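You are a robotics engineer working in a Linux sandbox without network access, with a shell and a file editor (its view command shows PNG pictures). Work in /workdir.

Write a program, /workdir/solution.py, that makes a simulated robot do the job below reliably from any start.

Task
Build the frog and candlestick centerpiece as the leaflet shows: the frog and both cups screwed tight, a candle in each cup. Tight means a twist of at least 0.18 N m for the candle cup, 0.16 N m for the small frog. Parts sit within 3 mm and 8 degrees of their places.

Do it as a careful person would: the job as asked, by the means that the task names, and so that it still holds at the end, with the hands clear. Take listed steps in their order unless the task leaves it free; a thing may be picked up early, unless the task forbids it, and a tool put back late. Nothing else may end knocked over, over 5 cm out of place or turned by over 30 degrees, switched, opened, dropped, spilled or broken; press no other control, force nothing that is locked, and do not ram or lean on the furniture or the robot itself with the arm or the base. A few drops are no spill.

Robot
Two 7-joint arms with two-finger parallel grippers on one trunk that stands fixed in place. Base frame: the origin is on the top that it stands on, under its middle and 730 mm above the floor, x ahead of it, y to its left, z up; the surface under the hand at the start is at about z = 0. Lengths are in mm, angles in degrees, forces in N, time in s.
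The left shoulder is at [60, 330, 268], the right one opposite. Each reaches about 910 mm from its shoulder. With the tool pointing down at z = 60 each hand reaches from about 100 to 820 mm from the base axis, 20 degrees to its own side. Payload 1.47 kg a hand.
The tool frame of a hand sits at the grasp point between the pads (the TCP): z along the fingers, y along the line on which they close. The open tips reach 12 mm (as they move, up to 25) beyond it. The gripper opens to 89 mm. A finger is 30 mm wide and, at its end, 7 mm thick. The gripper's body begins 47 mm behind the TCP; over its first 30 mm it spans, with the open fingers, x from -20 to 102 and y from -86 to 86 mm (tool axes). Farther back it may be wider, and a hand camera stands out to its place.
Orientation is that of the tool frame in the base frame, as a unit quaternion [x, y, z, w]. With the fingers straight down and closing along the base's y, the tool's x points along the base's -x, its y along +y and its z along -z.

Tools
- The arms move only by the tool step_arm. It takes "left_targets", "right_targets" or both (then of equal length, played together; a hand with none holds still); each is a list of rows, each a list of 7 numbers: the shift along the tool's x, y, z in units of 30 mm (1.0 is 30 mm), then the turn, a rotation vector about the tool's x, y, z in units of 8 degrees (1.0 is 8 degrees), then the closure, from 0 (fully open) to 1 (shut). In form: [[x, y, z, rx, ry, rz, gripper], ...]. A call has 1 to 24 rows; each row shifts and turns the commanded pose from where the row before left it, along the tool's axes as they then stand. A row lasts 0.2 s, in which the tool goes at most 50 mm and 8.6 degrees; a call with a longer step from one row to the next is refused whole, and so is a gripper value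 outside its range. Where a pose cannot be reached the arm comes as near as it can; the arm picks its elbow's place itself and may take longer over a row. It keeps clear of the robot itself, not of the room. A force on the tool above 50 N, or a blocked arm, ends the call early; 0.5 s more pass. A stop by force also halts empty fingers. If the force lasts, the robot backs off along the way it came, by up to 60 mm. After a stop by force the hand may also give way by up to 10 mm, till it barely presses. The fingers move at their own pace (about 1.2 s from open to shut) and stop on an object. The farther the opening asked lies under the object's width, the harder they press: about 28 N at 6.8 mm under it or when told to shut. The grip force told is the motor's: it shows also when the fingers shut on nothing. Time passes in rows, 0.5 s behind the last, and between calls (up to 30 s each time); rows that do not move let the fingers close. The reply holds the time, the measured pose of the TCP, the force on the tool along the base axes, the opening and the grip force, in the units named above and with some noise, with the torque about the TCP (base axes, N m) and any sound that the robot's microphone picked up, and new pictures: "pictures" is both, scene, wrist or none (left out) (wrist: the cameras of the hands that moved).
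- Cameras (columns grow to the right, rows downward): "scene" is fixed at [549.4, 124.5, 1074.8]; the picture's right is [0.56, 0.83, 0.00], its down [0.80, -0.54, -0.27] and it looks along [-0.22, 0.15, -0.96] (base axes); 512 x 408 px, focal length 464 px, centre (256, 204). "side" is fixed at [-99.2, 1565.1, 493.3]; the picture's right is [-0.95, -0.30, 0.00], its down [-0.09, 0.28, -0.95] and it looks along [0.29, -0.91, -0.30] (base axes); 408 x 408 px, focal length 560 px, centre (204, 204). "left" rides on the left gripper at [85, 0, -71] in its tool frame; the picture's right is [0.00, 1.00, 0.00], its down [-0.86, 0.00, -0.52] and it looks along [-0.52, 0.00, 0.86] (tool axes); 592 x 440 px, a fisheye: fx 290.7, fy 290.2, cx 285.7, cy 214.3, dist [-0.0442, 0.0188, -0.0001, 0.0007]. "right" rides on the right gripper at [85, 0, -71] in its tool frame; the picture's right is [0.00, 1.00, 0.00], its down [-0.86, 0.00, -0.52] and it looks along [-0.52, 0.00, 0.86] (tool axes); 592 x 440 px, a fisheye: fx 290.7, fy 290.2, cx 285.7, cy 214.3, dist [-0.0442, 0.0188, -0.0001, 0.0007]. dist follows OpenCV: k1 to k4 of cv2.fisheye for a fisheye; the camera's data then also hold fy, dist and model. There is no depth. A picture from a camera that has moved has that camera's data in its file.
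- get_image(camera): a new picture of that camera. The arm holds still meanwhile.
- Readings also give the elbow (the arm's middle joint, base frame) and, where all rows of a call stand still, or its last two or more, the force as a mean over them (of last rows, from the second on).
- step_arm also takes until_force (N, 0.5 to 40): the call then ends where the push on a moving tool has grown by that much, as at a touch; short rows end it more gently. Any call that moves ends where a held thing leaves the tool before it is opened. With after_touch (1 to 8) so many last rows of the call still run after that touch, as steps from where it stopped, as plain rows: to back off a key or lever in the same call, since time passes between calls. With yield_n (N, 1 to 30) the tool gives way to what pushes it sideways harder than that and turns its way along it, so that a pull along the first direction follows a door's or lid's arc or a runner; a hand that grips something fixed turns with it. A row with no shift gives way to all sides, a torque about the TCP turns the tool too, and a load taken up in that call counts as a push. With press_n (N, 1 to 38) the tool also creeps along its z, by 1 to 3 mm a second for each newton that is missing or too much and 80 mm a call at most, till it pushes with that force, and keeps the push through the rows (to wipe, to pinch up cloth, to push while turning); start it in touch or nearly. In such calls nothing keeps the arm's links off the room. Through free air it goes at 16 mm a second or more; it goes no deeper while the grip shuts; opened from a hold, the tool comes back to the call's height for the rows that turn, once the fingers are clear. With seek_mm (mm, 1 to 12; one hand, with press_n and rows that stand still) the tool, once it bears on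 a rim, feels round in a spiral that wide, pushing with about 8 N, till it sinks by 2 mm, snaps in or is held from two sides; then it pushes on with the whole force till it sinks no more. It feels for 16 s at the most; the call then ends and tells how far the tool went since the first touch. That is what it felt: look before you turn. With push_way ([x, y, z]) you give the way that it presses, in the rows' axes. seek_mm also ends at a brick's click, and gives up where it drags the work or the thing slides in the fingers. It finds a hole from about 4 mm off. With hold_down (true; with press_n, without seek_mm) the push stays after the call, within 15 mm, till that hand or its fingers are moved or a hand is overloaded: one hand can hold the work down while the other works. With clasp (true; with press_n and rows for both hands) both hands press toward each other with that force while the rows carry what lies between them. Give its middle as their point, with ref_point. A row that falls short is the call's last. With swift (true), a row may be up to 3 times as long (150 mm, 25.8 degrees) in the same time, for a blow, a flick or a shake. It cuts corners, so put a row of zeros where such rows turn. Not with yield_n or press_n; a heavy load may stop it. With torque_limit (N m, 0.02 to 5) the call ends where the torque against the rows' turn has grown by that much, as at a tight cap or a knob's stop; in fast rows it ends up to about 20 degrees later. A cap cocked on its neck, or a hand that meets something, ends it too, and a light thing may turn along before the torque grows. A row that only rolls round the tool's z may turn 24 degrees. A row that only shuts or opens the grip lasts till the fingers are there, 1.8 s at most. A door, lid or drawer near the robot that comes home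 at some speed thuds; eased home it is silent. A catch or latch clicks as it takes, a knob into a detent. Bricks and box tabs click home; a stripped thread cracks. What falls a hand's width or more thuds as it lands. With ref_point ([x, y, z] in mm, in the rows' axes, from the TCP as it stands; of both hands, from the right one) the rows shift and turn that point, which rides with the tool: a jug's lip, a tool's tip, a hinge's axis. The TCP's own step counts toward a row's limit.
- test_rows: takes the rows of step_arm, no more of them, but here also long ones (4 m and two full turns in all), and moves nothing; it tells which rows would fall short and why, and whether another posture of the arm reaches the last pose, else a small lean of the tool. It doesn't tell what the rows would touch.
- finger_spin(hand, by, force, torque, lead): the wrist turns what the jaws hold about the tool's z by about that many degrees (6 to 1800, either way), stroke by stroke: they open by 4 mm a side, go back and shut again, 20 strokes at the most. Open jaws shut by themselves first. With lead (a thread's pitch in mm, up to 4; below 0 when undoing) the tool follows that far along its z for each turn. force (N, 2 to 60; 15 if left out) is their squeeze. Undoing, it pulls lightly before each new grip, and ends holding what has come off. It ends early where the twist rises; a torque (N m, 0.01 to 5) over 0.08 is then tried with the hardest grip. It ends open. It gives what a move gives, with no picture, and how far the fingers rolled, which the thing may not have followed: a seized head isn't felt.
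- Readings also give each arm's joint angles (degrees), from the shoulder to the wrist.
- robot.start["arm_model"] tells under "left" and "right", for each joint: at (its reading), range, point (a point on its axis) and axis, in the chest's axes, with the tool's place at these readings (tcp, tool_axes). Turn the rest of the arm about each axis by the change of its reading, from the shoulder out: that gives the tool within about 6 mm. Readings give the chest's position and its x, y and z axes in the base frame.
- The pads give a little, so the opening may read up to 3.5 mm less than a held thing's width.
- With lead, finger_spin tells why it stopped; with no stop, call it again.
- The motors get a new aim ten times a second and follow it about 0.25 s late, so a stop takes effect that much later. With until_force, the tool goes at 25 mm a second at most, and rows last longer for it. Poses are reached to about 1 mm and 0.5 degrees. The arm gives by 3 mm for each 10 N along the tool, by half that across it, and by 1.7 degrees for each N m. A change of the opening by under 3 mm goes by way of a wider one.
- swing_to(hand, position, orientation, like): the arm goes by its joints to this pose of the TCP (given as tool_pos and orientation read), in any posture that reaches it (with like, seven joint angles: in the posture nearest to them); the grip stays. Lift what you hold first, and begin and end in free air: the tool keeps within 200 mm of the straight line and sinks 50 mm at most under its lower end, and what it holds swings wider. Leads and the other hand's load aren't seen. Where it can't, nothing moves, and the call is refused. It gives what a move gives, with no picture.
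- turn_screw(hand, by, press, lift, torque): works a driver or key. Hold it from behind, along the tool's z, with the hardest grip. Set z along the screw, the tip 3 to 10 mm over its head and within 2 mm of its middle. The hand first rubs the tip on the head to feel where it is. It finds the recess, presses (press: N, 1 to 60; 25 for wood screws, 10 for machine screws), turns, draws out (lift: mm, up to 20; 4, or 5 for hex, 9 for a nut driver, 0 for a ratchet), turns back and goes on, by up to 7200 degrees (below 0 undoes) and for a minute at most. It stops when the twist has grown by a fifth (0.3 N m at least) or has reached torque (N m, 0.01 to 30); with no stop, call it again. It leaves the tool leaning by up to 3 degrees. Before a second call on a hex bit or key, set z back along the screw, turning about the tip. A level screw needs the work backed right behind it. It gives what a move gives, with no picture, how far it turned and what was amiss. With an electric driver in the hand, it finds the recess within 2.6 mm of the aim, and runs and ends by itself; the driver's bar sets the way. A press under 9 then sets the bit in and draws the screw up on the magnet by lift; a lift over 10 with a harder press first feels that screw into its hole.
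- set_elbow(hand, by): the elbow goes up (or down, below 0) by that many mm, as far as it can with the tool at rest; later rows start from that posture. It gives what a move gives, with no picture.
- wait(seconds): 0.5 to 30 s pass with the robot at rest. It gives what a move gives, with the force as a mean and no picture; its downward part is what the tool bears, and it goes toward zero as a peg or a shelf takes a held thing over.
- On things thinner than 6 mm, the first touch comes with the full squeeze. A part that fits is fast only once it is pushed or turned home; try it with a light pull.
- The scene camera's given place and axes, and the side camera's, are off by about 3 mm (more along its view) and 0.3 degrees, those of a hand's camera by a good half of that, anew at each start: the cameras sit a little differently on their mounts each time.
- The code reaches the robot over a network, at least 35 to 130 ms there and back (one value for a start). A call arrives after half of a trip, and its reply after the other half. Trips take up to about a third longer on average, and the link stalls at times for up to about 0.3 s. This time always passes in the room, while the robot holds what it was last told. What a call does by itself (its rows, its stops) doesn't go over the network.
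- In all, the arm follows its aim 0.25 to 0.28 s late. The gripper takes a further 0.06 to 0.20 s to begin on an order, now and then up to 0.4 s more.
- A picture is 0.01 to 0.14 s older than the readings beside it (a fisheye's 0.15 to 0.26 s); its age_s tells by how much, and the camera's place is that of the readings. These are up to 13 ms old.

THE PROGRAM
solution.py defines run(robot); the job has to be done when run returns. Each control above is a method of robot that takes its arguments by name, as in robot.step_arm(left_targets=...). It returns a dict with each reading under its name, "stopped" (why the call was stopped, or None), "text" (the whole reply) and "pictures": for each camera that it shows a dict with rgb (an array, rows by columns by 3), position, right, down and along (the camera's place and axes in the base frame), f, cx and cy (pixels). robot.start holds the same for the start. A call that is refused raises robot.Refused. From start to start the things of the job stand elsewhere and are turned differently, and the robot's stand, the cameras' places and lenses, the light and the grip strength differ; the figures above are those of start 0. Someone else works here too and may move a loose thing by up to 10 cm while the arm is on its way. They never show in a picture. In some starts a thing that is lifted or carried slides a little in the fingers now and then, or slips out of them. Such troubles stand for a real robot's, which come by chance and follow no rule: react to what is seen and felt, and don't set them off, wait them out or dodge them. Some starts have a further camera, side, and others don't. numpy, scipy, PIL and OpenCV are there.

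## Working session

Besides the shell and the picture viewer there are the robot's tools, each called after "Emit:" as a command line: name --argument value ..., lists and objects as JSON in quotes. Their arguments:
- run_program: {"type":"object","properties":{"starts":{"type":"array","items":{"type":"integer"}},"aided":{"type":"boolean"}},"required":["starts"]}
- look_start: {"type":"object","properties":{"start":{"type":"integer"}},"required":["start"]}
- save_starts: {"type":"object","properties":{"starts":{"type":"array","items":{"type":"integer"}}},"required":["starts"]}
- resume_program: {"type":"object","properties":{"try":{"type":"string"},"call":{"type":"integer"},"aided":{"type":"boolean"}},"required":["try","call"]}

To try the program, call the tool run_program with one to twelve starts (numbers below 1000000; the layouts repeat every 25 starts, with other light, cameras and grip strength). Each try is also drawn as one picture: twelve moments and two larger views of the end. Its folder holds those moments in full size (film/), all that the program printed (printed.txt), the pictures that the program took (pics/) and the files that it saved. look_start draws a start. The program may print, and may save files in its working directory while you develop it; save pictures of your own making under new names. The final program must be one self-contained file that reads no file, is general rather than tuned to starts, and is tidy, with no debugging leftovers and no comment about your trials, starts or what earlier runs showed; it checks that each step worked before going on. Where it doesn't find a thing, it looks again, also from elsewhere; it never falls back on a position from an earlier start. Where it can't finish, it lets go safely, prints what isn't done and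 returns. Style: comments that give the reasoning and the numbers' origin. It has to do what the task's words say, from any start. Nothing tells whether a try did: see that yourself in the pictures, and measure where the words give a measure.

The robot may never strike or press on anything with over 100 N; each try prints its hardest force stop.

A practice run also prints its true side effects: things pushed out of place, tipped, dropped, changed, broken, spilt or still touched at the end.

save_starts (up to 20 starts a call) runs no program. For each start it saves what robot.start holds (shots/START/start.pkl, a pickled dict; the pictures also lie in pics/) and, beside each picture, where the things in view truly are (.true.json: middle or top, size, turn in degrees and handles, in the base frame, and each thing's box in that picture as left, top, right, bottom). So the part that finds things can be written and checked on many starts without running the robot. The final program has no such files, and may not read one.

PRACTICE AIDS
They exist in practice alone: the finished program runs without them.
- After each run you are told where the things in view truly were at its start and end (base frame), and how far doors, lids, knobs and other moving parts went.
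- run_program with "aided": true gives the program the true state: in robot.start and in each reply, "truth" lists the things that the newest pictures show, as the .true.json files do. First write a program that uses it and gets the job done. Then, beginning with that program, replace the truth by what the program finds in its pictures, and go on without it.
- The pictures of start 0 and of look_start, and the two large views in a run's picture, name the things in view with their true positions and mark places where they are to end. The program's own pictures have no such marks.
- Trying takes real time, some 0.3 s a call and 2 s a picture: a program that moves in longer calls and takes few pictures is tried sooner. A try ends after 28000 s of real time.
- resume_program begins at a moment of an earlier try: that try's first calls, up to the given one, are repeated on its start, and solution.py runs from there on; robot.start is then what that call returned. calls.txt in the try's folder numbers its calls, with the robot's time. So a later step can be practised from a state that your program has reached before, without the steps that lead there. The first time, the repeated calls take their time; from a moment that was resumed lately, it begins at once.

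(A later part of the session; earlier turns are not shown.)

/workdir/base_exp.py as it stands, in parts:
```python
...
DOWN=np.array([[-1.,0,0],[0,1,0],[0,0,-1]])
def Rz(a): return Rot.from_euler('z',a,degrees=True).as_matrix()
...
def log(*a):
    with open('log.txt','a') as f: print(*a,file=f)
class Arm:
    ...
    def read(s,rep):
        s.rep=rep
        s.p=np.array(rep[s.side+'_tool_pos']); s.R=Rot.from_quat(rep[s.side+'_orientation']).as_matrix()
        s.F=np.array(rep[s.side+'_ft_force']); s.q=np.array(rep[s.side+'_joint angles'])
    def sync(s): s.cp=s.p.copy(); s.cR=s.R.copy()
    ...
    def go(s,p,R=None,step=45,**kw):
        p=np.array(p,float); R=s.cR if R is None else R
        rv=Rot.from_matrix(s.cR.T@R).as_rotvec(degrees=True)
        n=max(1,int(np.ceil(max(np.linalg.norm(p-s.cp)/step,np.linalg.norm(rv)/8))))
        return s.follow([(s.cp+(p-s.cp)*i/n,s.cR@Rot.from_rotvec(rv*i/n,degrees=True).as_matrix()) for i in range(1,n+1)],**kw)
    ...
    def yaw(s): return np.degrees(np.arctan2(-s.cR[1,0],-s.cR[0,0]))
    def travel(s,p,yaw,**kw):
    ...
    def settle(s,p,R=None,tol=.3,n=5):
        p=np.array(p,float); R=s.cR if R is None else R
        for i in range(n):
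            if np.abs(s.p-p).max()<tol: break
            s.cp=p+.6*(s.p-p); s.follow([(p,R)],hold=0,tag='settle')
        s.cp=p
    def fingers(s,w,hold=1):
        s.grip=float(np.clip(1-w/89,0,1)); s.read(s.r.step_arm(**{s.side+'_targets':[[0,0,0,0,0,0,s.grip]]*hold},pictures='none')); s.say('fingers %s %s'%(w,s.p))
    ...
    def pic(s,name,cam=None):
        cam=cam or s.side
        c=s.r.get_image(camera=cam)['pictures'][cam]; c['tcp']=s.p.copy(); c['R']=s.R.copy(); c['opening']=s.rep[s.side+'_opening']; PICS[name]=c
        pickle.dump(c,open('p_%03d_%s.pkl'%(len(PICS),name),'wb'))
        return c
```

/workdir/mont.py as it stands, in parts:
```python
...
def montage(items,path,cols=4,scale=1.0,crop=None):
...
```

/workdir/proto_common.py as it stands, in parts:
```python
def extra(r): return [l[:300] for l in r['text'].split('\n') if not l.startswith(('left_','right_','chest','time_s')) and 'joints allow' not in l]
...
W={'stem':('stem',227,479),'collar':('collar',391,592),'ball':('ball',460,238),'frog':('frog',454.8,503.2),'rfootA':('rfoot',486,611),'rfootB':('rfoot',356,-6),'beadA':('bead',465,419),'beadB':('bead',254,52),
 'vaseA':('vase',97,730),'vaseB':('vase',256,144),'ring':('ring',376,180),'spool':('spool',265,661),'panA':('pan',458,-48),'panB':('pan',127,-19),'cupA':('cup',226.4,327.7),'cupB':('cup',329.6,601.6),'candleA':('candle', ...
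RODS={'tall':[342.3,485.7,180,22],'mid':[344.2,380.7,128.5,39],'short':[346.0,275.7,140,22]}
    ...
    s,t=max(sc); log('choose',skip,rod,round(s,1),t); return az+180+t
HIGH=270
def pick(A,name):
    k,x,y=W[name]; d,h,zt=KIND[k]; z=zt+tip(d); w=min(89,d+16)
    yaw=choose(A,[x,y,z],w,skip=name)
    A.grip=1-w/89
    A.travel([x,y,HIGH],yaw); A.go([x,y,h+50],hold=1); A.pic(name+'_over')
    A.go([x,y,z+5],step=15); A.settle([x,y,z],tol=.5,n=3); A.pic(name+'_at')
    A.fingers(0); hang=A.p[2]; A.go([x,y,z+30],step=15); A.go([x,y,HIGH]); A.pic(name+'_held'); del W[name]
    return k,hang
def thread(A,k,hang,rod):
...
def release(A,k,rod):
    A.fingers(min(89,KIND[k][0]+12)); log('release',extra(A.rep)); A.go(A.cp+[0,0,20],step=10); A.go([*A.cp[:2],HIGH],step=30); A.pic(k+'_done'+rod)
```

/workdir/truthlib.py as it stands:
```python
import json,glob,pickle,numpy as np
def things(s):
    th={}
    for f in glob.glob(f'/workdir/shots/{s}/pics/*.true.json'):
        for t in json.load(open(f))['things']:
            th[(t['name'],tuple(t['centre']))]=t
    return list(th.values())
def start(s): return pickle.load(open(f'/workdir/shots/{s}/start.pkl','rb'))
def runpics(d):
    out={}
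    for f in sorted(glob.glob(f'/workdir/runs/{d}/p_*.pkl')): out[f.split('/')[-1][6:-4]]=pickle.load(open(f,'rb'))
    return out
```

Emit:
resume_program --try "009_start0" --call 133

```text
start 0: the program ran to its end; ended at 193 s after 81 calls; force stops 0; side effects: cp frog is still touched; picture: runs/010_start0/film.png
truly, at the start (base frame, mm): three-rod base middle [345.0, 381.0, 90.0], turned -89.0 degrees; round foot middle [486.0, 611.0, 9.0], turned -21.0 degrees; ball bead middle [254.0, 52.0, 15.0], turned -145.0 degrees; vase spindle middle [97.0, 730.0, 26.0], turned -47.0 degrees; spacer ring middle [376.0, 180.0, 5.0], turned 165.0 degrees; spool spindle middle [265.0, 661.0, 15.0], turned 180.0 degrees; drip pan middle [458.0, -48.0, 6.0], turned -61.0 degrees; finial foot middle [155.0, 126.0, 9.0], turned 28.0 degrees; tapered stem middle [227.0, 479.0, 11.0], turned 47.0 degrees; finial collar middle [391.0, 592.0, 5.0], turned 175.0 degrees; finial ball middle [460.0, 238.0, 25.0], turned 100.0 degrees; round foot middle [356.0, -6.0, 9.0], turned -115.0 degrees; vase spindle middle [256.0, 144.0, 26.0], turned -159.0 degrees; ball bead middle [465.0, 419.0, 15.0], turned 72.0 degrees; drip pan middle [127.0, -19.0, 6.0], turned 166.0 degrees; short candle middle [397.0, 74.0, 44.0], turned -28.0 degrees
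truly, at the end (base frame, mm): three-rod base middle [345.0, 381.0, 90.0], turned -89.0 degrees; round foot middle [486.0, 611.0, 9.0], turned -21.0 degrees; ball bead middle [254.0, 52.0, 15.0], turned -145.0 degrees; vase spindle middle [97.0, 730.0, 26.0], turned -47.0 degrees; spacer ring middle [376.0, 180.0, 5.0], turned 165.0 degrees; spool spindle middle [265.0, 661.0, 15.0], turned 180.0 degrees; drip pan middle [458.0, -48.0, 6.0], turned -61.0 degrees; finial foot middle [344.0, 382.0, 31.0], turned 154.0 degrees; tapered stem middle [344.0, 381.0, 50.0], turned 14.0 degrees; finial collar middle [345.0, 381.0, 66.0], turned 149.0 degrees; finial ball middle [344.0, 381.0, 96.0], turned 122.0 degrees; round foot middle [356.0, -6.0, 9.0], turned -115.0 degrees; vase spindle middle [256.0, 144.0, 26.0], turned -159.0 degrees; ball bead middle [465.0, 419.0, 15.0], turned 72.0 degrees; drip pan middle [127.0, -19.0, 6.0], turned 166.0 degrees; short candle middle [397.0, 74.0, 44.0], turned -28.0 degrees
```

```bash
cd /workdir; grep -E 'fingers|touch|seek|direct' runs/010_start0/log.txt | cut -c1-230 | sed 's/real [0-9.]* //'; python3 -c "
from truthlib import *; from mont import *
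P=runpics('010_start0')
montage([(k,v['rgb']) for k,v in P.items() if 'frog' in k or k in('ball_donemid',)],'view/a.png',cols=4,scale=1.5,crop=(140,130,440,400))"
```

```text
l fingers 0 [411.4 648.   26.8] t 103.7 F [-0.4, 0.6, 1.1] T [0.0, 0.0, -0.02] op 35.4 27.8 q [-20 127 -10] 
touch at 121.50000000000001
seek 126.7 [345.  381.9  96.4] bottom 69.60000000000001 []
l fingers 48 [344.2 382.5  95.4] t 128.0 F [0.0, 0.1, 0.0] T [0.01, -0.01, 0.01] op 47.6 0.2 q [ -7 163   2] 
l fingers 0 [459.5 237.9  36.6] t 141.6 F [0.6, 0.2, 0.2] T [-0.05, 0.0, -0.03] op 55.6 26.5 q [  5 141   2] 
direct [343.6 381.2 109.7] bottom 73.1
l fingers 68 [342.7 381.5 108.3] t 155.0 F [0.1, 0.8, 0.2] T [0.02, 0.01, 0.04] op 67.9 0.0 q [ -6 163   3] 
l fingers 0 [454.9 502.7  26. ] t 165.7 F [-0.1, -0.2, 0.4] T [0.02, -0.01, 0.0] op 42.2 28.0 q [-15 137 -29] 
l fingers 60 [454.9 502.7  26. ] t 167.0 F [-0.4, -0.1, 0.2] T [-0.01, -0.03, -0.04] op 59.7 0.1 q [-15 137 -29] 
l fingers 0 [454.6 504.2  26.3] t 177.8 F [0.4, -0.7, 2.9] T [-0.02, 0.01, -0.04] op 43.8 26.9 q [-17 137  60] 
l fingers 60 [454.3 504.1  26. ] t 179.1 F [1.2, 0.3, -0.3] T [-0.03, -0.01, 0.02] op 60.3 0.1 q [-17 137  60] 
l fingers 0 [454.6 502.9  24.6] t 189.9 F [-0.1, 0.0, 0.6] T [-0.06, 0.02, 0.01] op 42.2 27.4 q [-14 137 -28] 
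```

View /workdir/view/a.png

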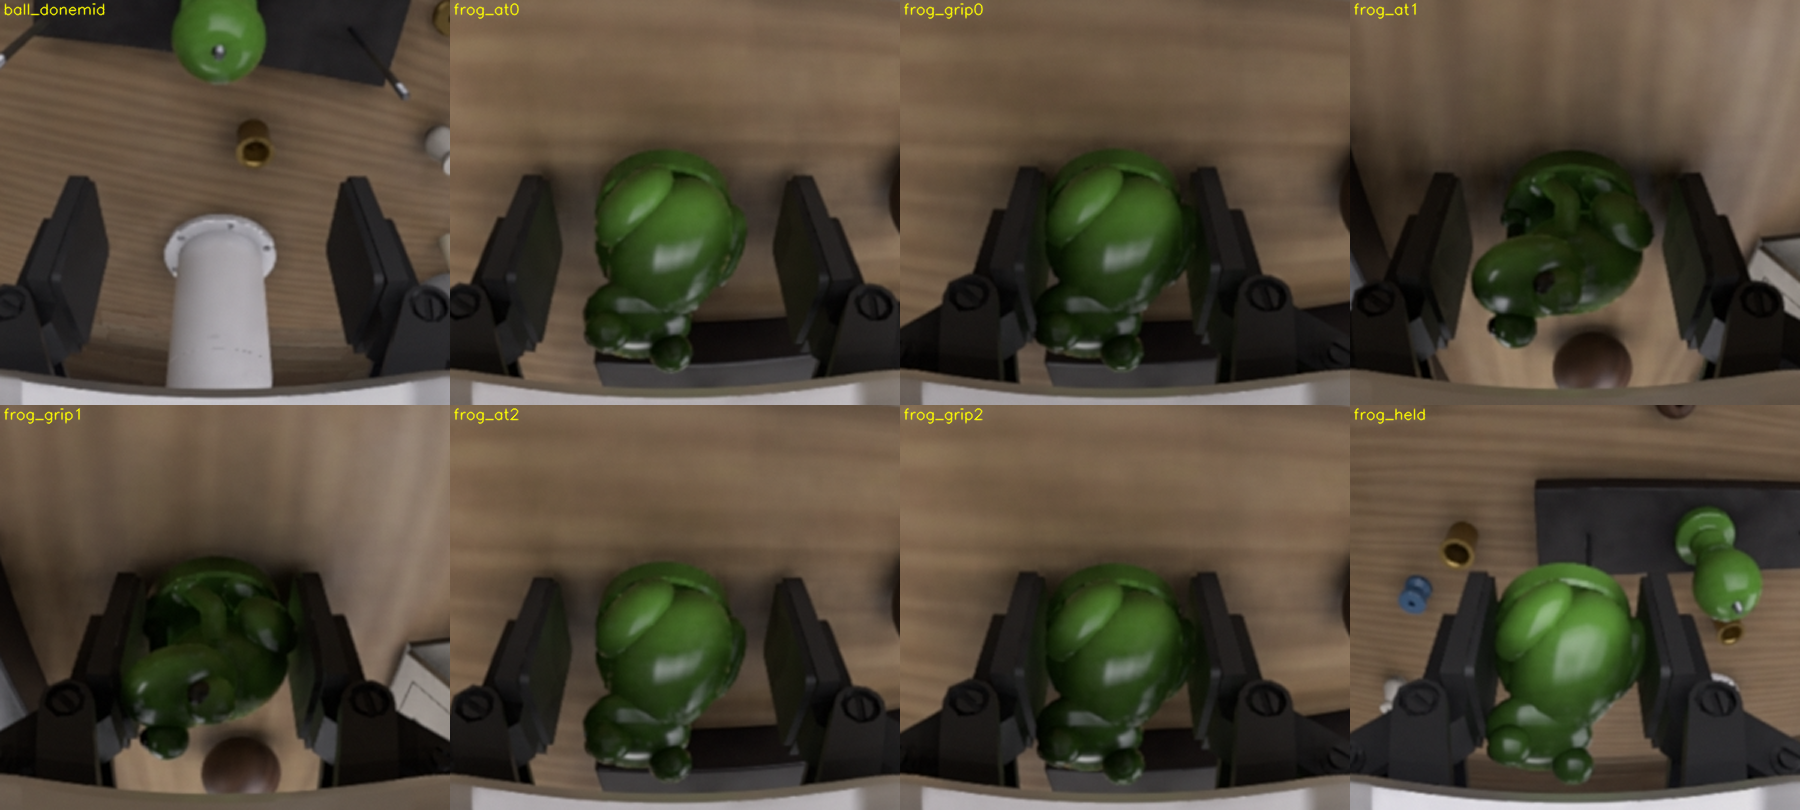

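```bash
cd /workdir; cat base_exp.py proto_common.py > solution.py; cat >> solution.py <<'EOF'
def run(robot):
    L=Arm(robot,'left'); L.grip=1.0; hang=24.6; x,y=344.2,381.0
    L.travel([x,y,HIGH],190+120); L.go([x,y,128+hang+8]); L.settle([x,y,128+hang+4],tol=.5,n=3); L.pic('on')
    L.go([x,y,128+hang-9],step=3,until_force=3); log('bottom',L.p[2]-hang); L.pic('touch')
    def call(rows,**kw):
        r=robot.step_arm(left_targets=rows,pictures='none',**kw); L.read(r); L.sync()
        log(r['time_s'],L.p,'bottom %.1f yaw %.1f'%(L.p[2]-hang,L.yaw()),'F',L.F,'T',r['left_torque'],r['left_opening'],L.q[6],extra(r))
    call([[0,0,0,0,0,0,1]]*3,press_n=5,seek_mm=4); L.pic('seek')
    for i in range(8):
        call([[0,0,0,0,0,1.25,1]]*3,press_n=4,torque_limit=.1)
    L.pic('turned')
    L.go(L.p+[0,0,4],step=1,until_force=4); L.pic('pull')
EOF
```

```text
(no output)
```

Emit:
resume_program --try "010_start0" --call 214

```text
start 0: the program ran to its end; ended at 216 s after 21 calls; force stops 0; side effects: cp frog is still touched; picture: runs/011_start0/film.png
truly, at the start (base frame, mm): three-rod base middle [345.0, 381.0, 90.0], turned -89.0 degrees; round foot middle [486.0, 611.0, 9.0], turned -21.0 degrees; ball bead middle [254.0, 52.0, 15.0], turned -145.0 degrees; vase spindle middle [97.0, 730.0, 26.0], turned -47.0 degrees; spacer ring middle [376.0, 180.0, 5.0], turned 165.0 degrees; spool spindle middle [265.0, 661.0, 15.0], turned 180.0 degrees; drip pan middle [458.0, -48.0, 6.0], turned -61.0 degrees; finial foot middle [155.0, 126.0, 9.0], turned 28.0 degrees; tapered stem middle [227.0, 479.0, 11.0], turned 47.0 degrees; finial collar middle [391.0, 592.0, 5.0], turned 175.0 degrees; finial ball middle [460.0, 238.0, 25.0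], turned 100.0 degrees; round foot middle [356.0, -6.0, 9.0], turned -115.0 degrees; vase spindle middle [256.0, 144.0, 26.0], turned -159.0 degrees; ball bead middle [465.0, 419.0, 15.0], turned 72.0 degrees; drip pan middle [127.0, -19.0, 6.0], turned 166.0 degrees; short candle middle [397.0, 74.0, 44.0], turned -28.0 degrees
truly, at the end (base frame, mm): three-rod base middle [344.0, 381.0, 90.0], turned -89.0 degrees; round foot middle [486.0, 611.0, 9.0], turned -21.0 degrees; ball bead middle [254.0, 52.0, 15.0], turned -145.0 degrees; vase spindle middle [97.0, 730.0, 26.0], turned -47.0 degrees; spacer ring middle [376.0, 180.0, 5.0], turned 165.0 degrees; spool spindle middle [265.0, 661.0, 15.0], turned 180.0 degrees; drip pan middle [458.0, -48.0, 6.0], turned -61.0 degrees; finial foot middle [343.0, 381.0, 31.0], turned 154.0 degrees; tapered stem middle [343.0, 381.0, 50.0], turned 14.0 degrees; finial collar middle [344.0, 381.0, 66.0], turned 154.0 degrees; finial ball middle [343.0, 381.0, 96.0], turned 123.0 degrees; round foot middle [356.0, -6.0, 9.0], turned -115.0 degrees; vase spindle middle [256.0, 144.0, 26.0], turned -159.0 degrees; ball bead middle [465.0, 419.0, 15.0], turned 72.0 degrees; drip pan middle [127.0, -19.0, 6.0], turned 166.0 degrees; short candle middle [397.0, 74.0, 44.0], turned -28.0 degrees
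```

```bash
cd /workdir; cat runs/011_start0/log.txt | cut -c1-330 | sed 's/real [0-9.]* //'; python3 -c "
from truthlib import *; from mont import *
P=runpics('011_start0')
montage([(k,v['rgb']) for k,v in P.items()],'view/a.png',cols=5,scale=1.2,crop=(140,100,440,400))"
```

```text
l travel [344.2 381.  270. ] err [-0.7 -0.4  0.5] [-0.2 -0.2  0.3] t 195.1 F [-0.5, -0.6, 0.2] T [-0.04, -0.01, 0.03] op 41.9 26.4 q [ 10 143 113] 
l go [344.2 381.  160.6] err [-0.8  1.2  3.3] [-0.  -0.1  0.4] t 196.3 F [0.1, -0.6, -0.9] T [0.0, 0.0, 0.01] op 41.9 26.0 q [ 13 157 112] 
l settle [344.2 381.  156.6] err [0.1 0.5 2.7] [-0.  -0.1  0.4] t 197.1 F [-0.1, 0.2, -1.0] T [0.02, -0.02, -0.02] op 41.9 26.6 q [ 13 158 112] 
l settle [344.2 381.  156.6] err [ 0.6 -0.9  0.5] [-0.  -0.1  0.4] t 197.9 F [1.0, -0.6, -0.7] T [0.0, -0.05, -0.02] op 41.9 26.8 q [ 13 158 112] 
l settle [344.2 381.  156.6] err [ 0.6 -0.8  0.6] [-0.2 -0.1  0.4] t 198.7 F [-0.4, 0.7, -0.6] T [-0.01, 0.03, -0.01] op 41.9 26.9 q [ 13 158 112] 
l go [344.2 381.  143.6] err [ 0.4 -0.3  5.3] [-0.4 -0.1  0.4] t 200.2 F [3.3, 1.7, -6.5] T [0.13, -0.13, -0.01] op 41.9 26.2 q [ 14 159 112] ["stopped in row 4 (left hand): the force on the tool changed by as much as was asked; the commanded pose now lies on the row's line, as far along as the tool got"]
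bottom 124.30000000000001
204.8 [343.8 381.  148.9] bottom 124.3 yaw -50.6 F [ 0.2 -0.2  0.5] T [0.0, -0.01, -0.01] 41.9 111.9 ['the left tool went since the first touch: [-1.2, 0.6, 0.1]', 'stopped in row 3 (left hand): it sank and bears again, or is held from two sides; the commanded pose is now the measured one']
206.1 [344.5 380.6 148.7] bottom 124.1 yaw -80.6 F [-0.1 -2.   4.7] T [-0.04, 0.0, 0.04] 41.9 84.9 []
207.3 [344.3 380.2 148.6] bottom 124.0 yaw -110.4 F [-1.4 -4.6  3.4] T [-0.17, 0.22, 0.02] 41.9 58.4 []
208.5 [344.  379.6 148.6] bottom 124.0 yaw -140.8 F [-3.7 -2.9  5.2] T [-0.04, 0.06, 0.02] 41.9 31.1 []
209.7 [343.5 379.6 148.5] bottom 123.9 yaw -170.4 F [-1.5 -2.9  3.3] T [-0.19, 0.12, 0.04] 41.9 4.5 []
210.9 [342.9 380.  148.1] bottom 123.5 yaw 159.4 F [-3.1 -4.9  2.8] T [-0.2, 0.1, 0.03] 41.9 -22.9 []
212.1 [342.6 380.4 148. ] bottom 123.4 yaw 129.6 F [-4.5 -3.1  2.8] T [-0.35, 0.25, 0.01] 41.9 -49.3 []
213.3 [342.6 380.8 148. ] bottom 123.4 yaw 99.7 F [-4.5 -1.6  4.5] T [-0.02, 0.21, 0.02] 41.9 -75.8 []
214.5 [342.8 381.2 147.9] bottom 123.3 yaw 69.5 F [-4.1 -0.3  4.2] T [-0.12, 0.38, 0.05] 41.9 -102.2 []
l go [342.8 381.2 151.9] err [ 0.  -0.1 -3.9] [-0.2 -0.1  0.2] t 215.7 F [-3.8, 2.5, 1.5] T [-0.01, 0.01, 0.03] op 41.9 25.5 q [ -33  158 -102] ["stopped in row 3 (left hand): the force on the tool changed by as much as was asked; the commanded pose now lies on the row's line, as far along as the tool got"]
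```

View /workdir/view/a.png

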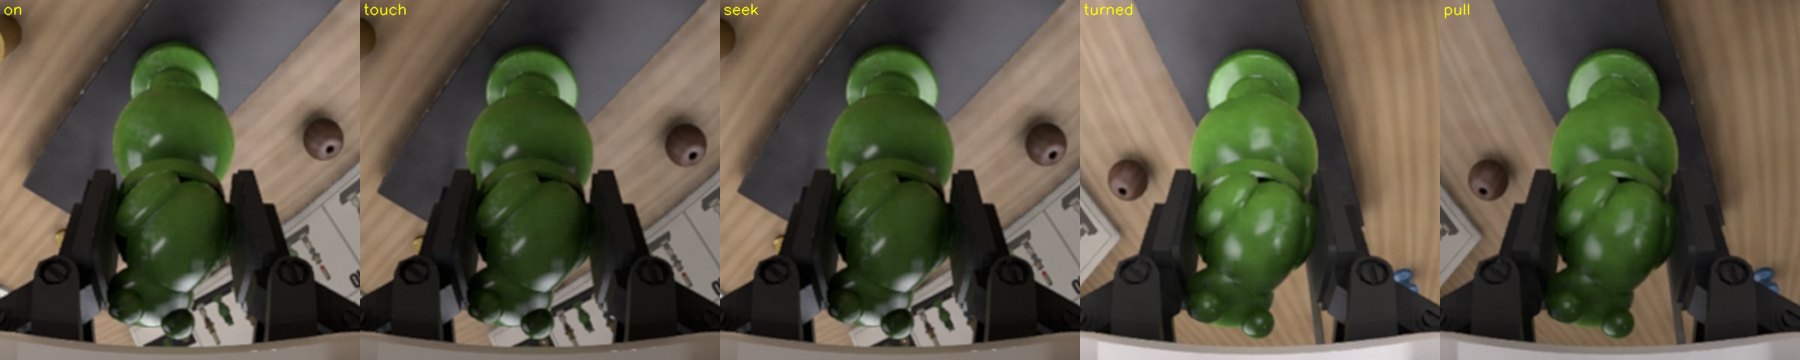

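```bash
cd /workdir; cat base_exp.py proto_common.py > solution.py; cat >> solution.py <<'EOF'
def run(robot):
    L=Arm(robot,'left'); L.grip=1.0; hang=24.6
    def show(r):
        L.read(r); L.sync()
        log(r['time_s'],L.p,'bottom %.1f yaw %.1f'%(L.p[2]-hang,L.yaw()),'F',L.F,'T',r['left_torque'],r['left_opening'],L.q[6],extra(r),[l for l in r['text'].split('\n') if 'allow' in l])
    def call(rows,**kw): show(robot.step_arm(left_targets=rows,pictures='none',**kw))
    L.fingers(56); L.go([343.6,381,147.9],Rz(190)@DOWN); L.settle([343.6,381,147.9],tol=.5,n=3); L.pic('before'); L.pic('sbefore','side')
    for i in range(3):
        t=time.time(); r=robot.finger_spin(hand='left',by=720,force=15,torque=.22,lead=1.25); show(r); log('real',time.time()-t); L.grip=1-r['left_opening']/89; L.pic('spin%d'%i)
        print({k:v for k,v in r.items() if not k.startswith(('left_','right_','chest')) and k not in('text','truth','pictures')})
    L.fingers(60); L.go([*L.p[:2],HIGH],step=25); L.pic('up'); L.pic('safter','side')
EOF
```

```text
(no output)
```

Emit:
resume_program --try "011_start0" --call 235

```text
start 0: the program ran to its end; ended at 332 s after 17 calls; force stops 0; side effects: none; picture: runs/012_start0/film.png
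truly, at the start (base frame, mm): three-rod base middle [345.0, 381.0, 90.0], turned -89.0 degrees; round foot middle [486.0, 611.0, 9.0], turned -21.0 degrees; ball bead middle [254.0, 52.0, 15.0], turned -145.0 degrees; vase spindle middle [97.0, 730.0, 26.0], turned -47.0 degrees; spacer ring middle [376.0, 180.0, 5.0], turned 165.0 degrees; spool spindle middle [265.0, 661.0, 15.0], turned 180.0 degrees; drip pan middle [458.0, -48.0, 6.0], turned -61.0 degrees; finial foot middle [155.0, 126.0, 9.0], turned 28.0 degrees; tapered stem middle [227.0, 479.0, 11.0], turned 47.0 degrees; finial collar middle [391.0, 592.0, 5.0], turned 175.0 degrees; finial ball middle [460.0, 238.0, 25.0], turned 100.0 degrees; round foot middle [356.0, -6.0, 9.0], turned -115.0 degrees; vase spindle middle [256.0, 144.0, 26.0], turned -159.0 degrees; ball bead middle [465.0, 419.0, 15.0], turned 72.0 degrees; drip pan middle [127.0, -19.0, 6.0], turned 166.0 degrees; short candle middle [397.0, 74.0, 44.0], turned -28.0 degrees
truly, at the end (base frame, mm): three-rod base middle [344.0, 381.0, 90.0], turned -89.0 degrees; round foot middle [486.0, 611.0, 9.0], turned -21.0 degrees; ball bead middle [254.0, 52.0, 15.0], turned -145.0 degrees; vase spindle middle [97.0, 730.0, 26.0], turned -47.0 degrees; spacer ring middle [376.0, 180.0, 5.0], turned 165.0 degrees; spool spindle middle [265.0, 661.0, 15.0], turned 180.0 degrees; drip pan middle [458.0, -48.0, 6.0], turned -61.0 degrees; finial foot middle [343.0, 381.0, 30.0], turned 154.0 degrees; tapered stem middle [343.0, 381.0, 50.0], turned 14.0 degrees; finial collar middle [344.0, 381.0, 66.0], turned 154.0 degrees; finial ball middle [343.0, 381.0, 96.0], turned 124.0 degrees; round foot middle [356.0, -6.0, 9.0], turned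 -115.0 degrees; vase spindle middle [256.0, 144.0, 26.0], turned -159.0 degrees; ball bead middle [465.0, 419.0, 15.0], turned 72.0 degrees; drip pan middle [127.0, -19.0, 6.0], turned 166.0 degrees; short candle middle [397.0, 74.0, 44.0], turned -28.0 degrees
{'stopped': None, 'time_s': 267.4, 'fingers rolled': 720.0, 'strokes': 5}
{'stopped': 'the twist at the wrist rose to the torque asked for', 'time_s': 316.2, 'fingers rolled': 494.0, 'strokes': 5}
{'stopped': 'the twist at the wrist rose to the torque asked for', 'time_s': 328.8, 'fingers rolled': 1.0, 'strokes': 2}
```

```bash
cd /workdir; cat runs/012_start0/log.txt | cut -c1-430 | sed 's/real [0-9.]* //'; python3 -c "
from truthlib import *; from mont import *
P=runpics('012_start0')
montage([(k,v['rgb'][100:400,140:440] if k[:2] not in('sb','sa') else cv2.resize(v['rgb'][170:270,110:210],(300,300),interpolation=cv2.INTER_CUBIC)) for k,v in P.items()],'view/a.png',cols=4,scale=1.3)"
```

```text
l fingers 56 [343.5 381.2 147.7] t 217.0 F [-0.8, 0.9, 0.5] T [-0.02, -0.02, 0.02] op 55.3 0.0 q [ -33  158 -103] 
l go [343.6 381.  147.9] err [ 1.1 -0.3  0.6] [ 0.4  0.8 -0.2] t 220.8 F [0.1, 0.4, 0.1] T [-0.02, -0.02, 0.0] op 55.3 0.0 q [ -8 159   5] 
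l settle [343.6 381.  147.9] err [ 1.2 -0.3  0.7] [0.4 0.8 0. ] t 221.6 F [0.2, -0.2, -0.1] T [0.01, -0.03, 0.02] op 55.3 0.1 q [ -8 159   5] 
l settle [343.6 381.  147.9] err [ 0.6  0.1 -0.4] [0.4 0.8 0. ] t 222.4 F [-0.6, 1.3, 0.3] T [0.02, -0.01, 0.04] op 55.3 0.1 q [ -8 160   4] 
l settle [343.6 381.  147.9] err [ 0.6  0.1 -0.3] [0.4 0.8 0. ] t 223.2 F [0.1, -0.3, 0.5] T [-0.01, -0.03, -0.01] op 55.3 0.1 q [ -8 160   4] 
267.4 [343.9 380.  146.9] bottom 122.3 yaw 9.1 F [ 0.7  0.4 -0.5] T [-0.02, 0.0, 0.02] 60.9 -152.6 ['fingers rolled: 720.0', 'strokes: 5'] []
real 59.87068963050842
316.2 [344.  381.2 146.5] bottom 121.9 yaw 104.7 F [0.1 0.7 0.1] T [-0.01, 0.0, -0.03] 60.9 -69.5 ['fingers rolled: 494.0', 'strokes: 5', 'stopped: the twist at the wrist rose to the torque asked for'] []
real 55.167303800582886
328.8 [344.1 380.4 146.9] bottom 122.3 yaw 103.3 F [ 0.9 -0.4 -0.7] T [0.02, 0.03, 0.02] 64.2 -70.2 ['fingers rolled: 1.0', 'strokes: 2', 'stopped: the twist at the wrist rose to the torque asked for'] []
real 12.490094184875488
l fingers 60 [344.5 380.9 146.8] t 330.4 F [0.1, -0.2, 1.0] T [0.01, 0.01, 0.01] op 60.2 0.1 q [-27 160 -70] 
l go [344.5 380.9 270. ] err [ 0.2  2.6 -0.3] [-0.   0.2 -0. ] t 332.0 F [0.0, 0.9, 0.1] T [-0.01, -0.04, 0.0] op 60.2 0.1 q [-21 144 -72] 
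```

View /workdir/view/a.png

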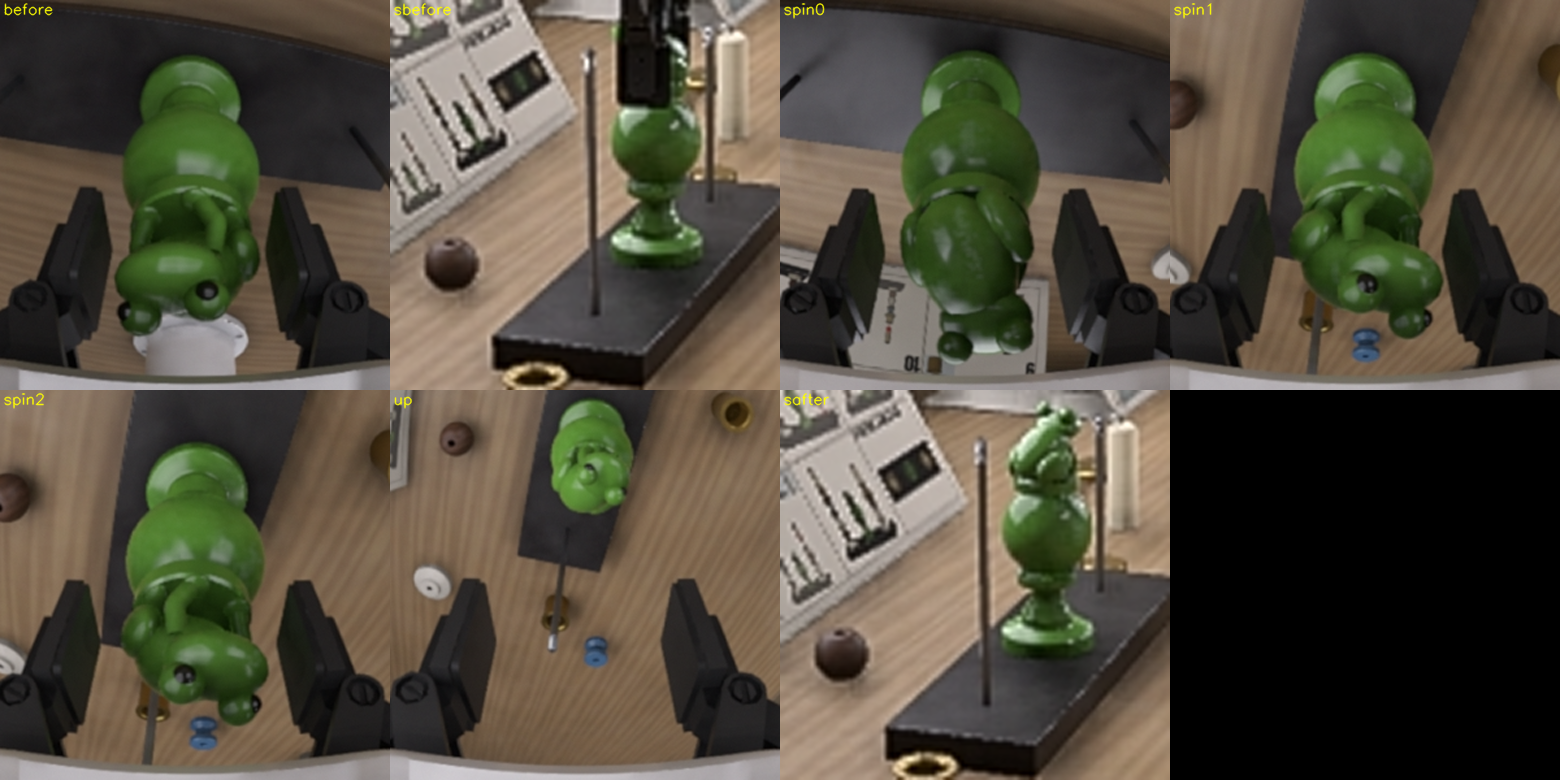

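```bash
cd /workdir; tail -9 runs/012_start0/calls.txt; cat base_exp.py proto_common.py > solution.py; cat >> solution.py <<'EOF'
def run(robot):
    L=Arm(robot,'left'); hang=24.6
    def show(r):
        L.read(r); L.sync()
        log(r['time_s'],L.p,'yaw %.1f'%(L.yaw()),'F',L.F,'T',r['left_torque'],r['left_opening'],extra(r))
    def call(rows,**kw): show(robot.step_arm(left_targets=rows,pictures='none',**kw))
    L.fingers(0); call([[0,0,0,0,0,0,1]]*5)
    for i in range(14):
        call([[0,0,0,0,0,.25,1]]+[[0,0,0,0,0,0,1]]*4)
    L.fingers(60); L.pic('a')
EOF
```

```text
244 267.5 s get_image
245 316.2 s finger_spin
246 316.3 s get_image
247 328.8 s finger_spin
248 328.9 s get_image
249 330.4 s step_arm
250 332.0 s step_arm
251 332.1 s get_image
252 332.2 s get_image
```

Emit:
resume_program --try "012_start0" --call 248

```text
start 0: the program ran to its end; ended at 371 s after 18 calls; force stops 0; side effects: none; picture: runs/013_start0/film.png
truly, at the start (base frame, mm): three-rod base middle [345.0, 381.0, 90.0], turned -89.0 degrees; round foot middle [486.0, 611.0, 9.0], turned -21.0 degrees; ball bead middle [254.0, 52.0, 15.0], turned -145.0 degrees; vase spindle middle [97.0, 730.0, 26.0], turned -47.0 degrees; spacer ring middle [376.0, 180.0, 5.0], turned 165.0 degrees; spool spindle middle [265.0, 661.0, 15.0], turned 180.0 degrees; drip pan middle [458.0, -48.0, 6.0], turned -61.0 degrees; finial foot middle [155.0, 126.0, 9.0], turned 28.0 degrees; tapered stem middle [227.0, 479.0, 11.0], turned 47.0 degrees; finial collar middle [391.0, 592.0, 5.0], turned 175.0 degrees; finial ball middle [460.0, 238.0, 25.0], turned 100.0 degrees; round foot middle [356.0, -6.0, 9.0], turned -115.0 degrees; vase spindle middle [256.0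, 144.0, 26.0], turned -159.0 degrees; ball bead middle [465.0, 419.0, 15.0], turned 72.0 degrees; drip pan middle [127.0, -19.0, 6.0], turned 166.0 degrees; short candle middle [397.0, 74.0, 44.0], turned -28.0 degrees
truly, at the end (base frame, mm): three-rod base middle [345.0, 381.0, 90.0], turned -90.0 degrees; round foot middle [486.0, 611.0, 9.0], turned -21.0 degrees; ball bead middle [254.0, 52.0, 15.0], turned -145.0 degrees; vase spindle middle [97.0, 730.0, 26.0], turned -47.0 degrees; spacer ring middle [376.0, 180.0, 5.0], turned 165.0 degrees; spool spindle middle [265.0, 661.0, 15.0], turned 180.0 degrees; drip pan middle [458.0, -48.0, 6.0], turned -61.0 degrees; finial foot middle [345.0, 381.0, 30.0], turned 153.0 degrees; tapered stem middle [345.0, 381.0, 50.0], turned 13.0 degrees; finial collar middle [345.0, 381.0, 66.0], turned 153.0 degrees; finial ball middle [344.0, 381.0, 96.0], turned 122.0 degrees; round foot middle [356.0, -6.0, 9.0], turned -115.0 degrees; vase spindle middle [256.0, 144.0, 26.0], turned -159.0 degrees; ball bead middle [465.0, 419.0, 15.0], turned 72.0 degrees; drip pan middle [127.0, -19.0, 6.0], turned 166.0 degrees; short candle middle [397.0, 74.0, 44.0], turned -28.0 degrees
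```

```bash
cd /workdir; cat runs/013_start0/log.txt | cut -c1-230 | sed 's/real [0-9.]* //'
```

```text
l fingers 0 [343.5 381.  146. ] t 345.4 F [0.3, -0.3, 0.6] T [0.04, 0.08, 0.01] op 40.3 27.2 q [ -2 160  39] 
347.0 [343.5 381.  145.9] yaw -131.8 F [ 0.9 -0.1  0.3] T [0.07, 0.07, -0.04] 40.3 []
348.6 [343.2 380.8 146. ] yaw -133.4 F [2.3 2.1 0.4] T [0.03, -0.05, 0.39] 40.3 []
350.2 [343.2 381.  145.9] yaw -135.4 F [ 0.3  1.  -0.3] T [-0.04, -0.16, 0.28] 40.3 []
351.8 [343.5 381.3 146. ] yaw -137.3 F [ 0.8  1.2 -0.4] T [-0.09, -0.24, 0.32] 40.3 []
353.4 [343.8 381.5 146. ] yaw -139.0 F [0.5 2.  0. ] T [-0.12, -0.27, 0.45] 40.3 []
355.0 [343.3 381.  145.9] yaw -141.6 F [-1.3  2.9  0.3] T [-0.06, -0.18, 0.39] 40.8 []
356.6 [343.1 380.6 146.1] yaw -143.3 F [-3.4  2.2  2.7] T [-0.03, -0.08, 0.33] 40.8 []
358.2 [342.7 380.3 146.1] yaw -145.2 F [-3.9  1.5  1.7] T [-0.14, -0.12, 0.41] 40.8 []
359.8 [343.2 380.5 146. ] yaw -147.2 F [-3.7  0.3  3.9] T [-0.18, -0.13, 0.41] 40.8 []
361.4 [343.4 380.3 145.9] yaw -149.3 F [-3.9  0.   2.6] T [-0.12, -0.11, 0.37] 41.4 []
363.0 [343.4 380.5 145.9] yaw -151.0 F [-1.3 -0.6 -0.1] T [0.03, -0.11, 0.59] 41.4 []
364.6 [343.6 380.9 145.9] yaw -153.2 F [-0.8 -2.8  0.4] T [-0.39, -0.09, 0.6] 41.4 []
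366.2 [343.8 381.  145.9] yaw -155.1 F [-0.5  0.7  0. ] T [-0.14, -0.04, 0.59] 41.4 []
367.8 [343.4 380.9 145.8] yaw -157.3 F [-0.8 -0.7 -0.2] T [-0.11, 0.03, 0.7] 42.0 []
369.4 [343.3 380.9 145.7] yaw -158.9 F [ 0.1 -0.8  0.7] T [0.08, 0.22, 0.77] 42.0 []
l fingers 60 [343.5 381.1 145.9] t 370.6 F [0.7, -0.6, 1.0] T [0.0, 0.02, 0.01] op 59.6 0.1 q [ -8 160  13] 
```

```bash
cd /workdir; sed -n '240,252p' runs/013_start0/calls.txt; cat runs/013_start0/printed.txt | head; cat base_exp.py proto_common.py > solution.py; cat >> solution.py <<'EOF'
def run(robot):
    L=Arm(robot,'left')
    for n in ('stem','collar','ball','frog'): del W[n]
    RODS['mid'][2:]=[178,178]
    L.go([*L.p[:2],HIGH],step=25)
    for n,rod in (('rfootA','tall'),('beadA','tall'),('vaseA','tall'),('ring','tall'),('spool','tall'),('panA','tall')):
        k,hang=pick(L,n)
        if L.rep['left_opening']<10: print('missed',n); return
        thread(L,k,hang,rod); release(L,k,rod)
EOF
sed -i 's/^HIGH=270/HIGH=280/' solution.py
```

```text
240 223.2 s step_arm
241 223.3 s get_image
242 223.4 s get_image
243 267.4 s finger_spin
244 267.5 s get_image
245 331.4 s finger_spin
246 331.5 s get_image
247 343.9 s finger_spin
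248 343.9 s get_image
249 345.4 s step_arm
250 347.0 s step_arm
251 348.6 s step_arm
252 350.2 s step_arm
```

Emit:
resume_program --try "012_start0" --call 252

```text
start 0: the program ran to its end; ended at 520 s after 148 calls; force stops 0; side effects: none; picture: runs/014_start0/film.png
truly, at the start (base frame, mm): three-rod base middle [345.0, 381.0, 90.0], turned -89.0 degrees; round foot middle [486.0, 611.0, 9.0], turned -21.0 degrees; ball bead middle [254.0, 52.0, 15.0], turned -145.0 degrees; vase spindle middle [97.0, 730.0, 26.0], turned -47.0 degrees; spacer ring middle [376.0, 180.0, 5.0], turned 165.0 degrees; spool spindle middle [265.0, 661.0, 15.0], turned 180.0 degrees; drip pan middle [458.0, -48.0, 6.0], turned -61.0 degrees; finial foot middle [155.0, 126.0, 9.0], turned 28.0 degrees; tapered stem middle [227.0, 479.0, 11.0], turned 47.0 degrees; finial collar middle [391.0, 592.0, 5.0], turned 175.0 degrees; finial ball middle [460.0, 238.0, 25.0], turned 100.0 degrees; round foot middle [356.0, -6.0, 9.0], turned -115.0 degrees; vase spindle middle [256.0, 144.0, 26.0], turned -159.0 degrees; ball bead middle [465.0, 419.0, 15.0], turned 72.0 degrees; drip pan middle [127.0, -19.0, 6.0], turned 166.0 degrees; short candle middle [397.0, 74.0, 44.0], turned -28.0 degrees
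truly, at the end (base frame, mm): three-rod base middle [344.0, 380.0, 90.0], turned -89.0 degrees; round foot middle [341.0, 486.0, 31.0], turned -19.0 degrees; ball bead middle [254.0, 52.0, 15.0], turned -145.0 degrees; vase spindle middle [341.0, 485.0, 95.0], turned -101.0 degrees; spacer ring middle [342.0, 486.0, 125.0], turned -61.0 degrees; spool spindle middle [342.0, 485.0, 145.0], turned 151.0 degrees; drip pan middle [343.0, 485.0, 165.0], turned 13.0 degrees; finial foot middle [343.0, 381.0, 30.0], turned 154.0 degrees; tapered stem middle [343.0, 381.0, 50.0], turned 14.0 degrees; finial collar middle [344.0, 381.0, 66.0], turned 154.0 degrees; finial ball middle [343.0, 381.0, 96.0], turned 124.0 degrees; round foot middle [356.0, -6.0, 9.0], turned -115.0 degrees; vase spindle middle [256.0, 144.0, 26.0], turned -159.0 degrees; ball bead middle [342.0, 486.0, 54.0], turned 62.0 degrees; drip pan middle [127.0, -19.0, 6.0], turned 166.0 degrees; short candle middle [397.0, 74.0, 44.0], turned -28.0 degrees
```

```bash
cd /workdir; grep -E 'fingers|touch|seek|direct|release' runs/014_start0/log.txt | cut -c1-200 | sed 's/real [0-9.]* //'; python3 -c "
from truthlib import *; from mont import *
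P=runpics('014_start0')
montage([(k,v['rgb']) for k,v in P.items() if not k.endswith('over')],'view/a.png',cols=5,scale=1.,crop=(130,100,450,390))"
```

```text
l fingers 0 [485.8 611.1  23.7] t 356.9 F [-0.1, -0.7, 0.6] T [-0.03, -0.02, -0.02] op 49.0 27.9 q [-15 119  -8] 
touch at 178.60000000000002
seek 375.6 [340.9 485.7 133. ] bottom 109.3 ['the left tool went since the first touch: [-0.9, -1.3, -69.2]']
l fingers 62 [340.9 485.7 133. ] t 377.3 F [0.1, 0.4, -0.2] T [0.03, -0.05, -0.01] op 61.6 0.1 q [-14 155  16] ['heard: thud']
release ['heard: thud']
l fingers 0 [464.8 418.7  29.5] t 389.7 F [0.0, -0.4, 0.9] T [0.01, -0.04, 0.04] op 33.7 27.7 q [ -3 140  29] 
direct [340.7 485.  136.4] bottom 106.9
l fingers 46 [340.9 485.  137.5] t 403.1 F [0.4, -0.7, 0.0] T [-0.01, -0.01, 0.0] op 46.0 0.0 q [-16 154   6] 
release []
l fingers 0 [ 96.8 729.6  31.1] t 415.4 F [-0.2, -0.3, -0.4] T [0.01, 0.03, -0.03] op 34.5 27.8 q [-42 143 -14] 
direct [341.  485.5 138.5] bottom 107.4
l fingers 47 [341.  485.5 138.6] t 431.5 F [0.6, -0.6, -0.3] T [-0.01, -0.03, 0.02] op 47.4 0.1 q [-17 154   7] 
release []
l fingers 0 [376.1 180.4  26.5] t 445.2 F [0.2, -0.5, 0.4] T [0.0, 0.0, 0.02] op 34.1 28.3 q [ -6 154 -81] 
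direct [342.3 485.9 147.5] bottom 121.0
l fingers 46 [342.3 485.9 147.4] t 459.7 F [0.0, 0.3, -0.1] T [0.01, -0.01, 0.01] op 45.7 0.0 q [-16 153   6] 
release []
l fingers 0 [265.  660.3  27.4] t 472.6 F [0.1, 0.5, 0.4] T [0.02, 0.0, -0.04] op 29.7 28.1 q [-31 146  -9] 
touch at 177.6
seek 488.5 [341.9 484.5 156.6] bottom 129.2 ['the left tool went since the first touch: [-0.7, -0.3, -48.2]', 'stopped in row 3 (left hand): it sank and bears again, or is held from two sides; the com
l fingers 42 [341.9 484.5 156.5] t 489.8 F [0.4, 0.4, 0.7] T [0.01, 0.01, 0.01] op 42.6 0.1 q [-17 152   8] 
release []
l fingers 0 [458.1 -47.9  24. ] t 503.1 F [0.0, 0.0, 0.0] T [0.0, -0.02, -0.01] op 49.5 27.2 q [ 15 109   9] 
direct [342.3 485.4 186.5] bottom 162.5
l fingers 62 [342.4 485.4 186.4] t 517.6 F [0.5, -0.1, 1.0] T [-0.02, 0.02, -0.02] op 62.4 0.1 q [-15 149   7] 
release []
```

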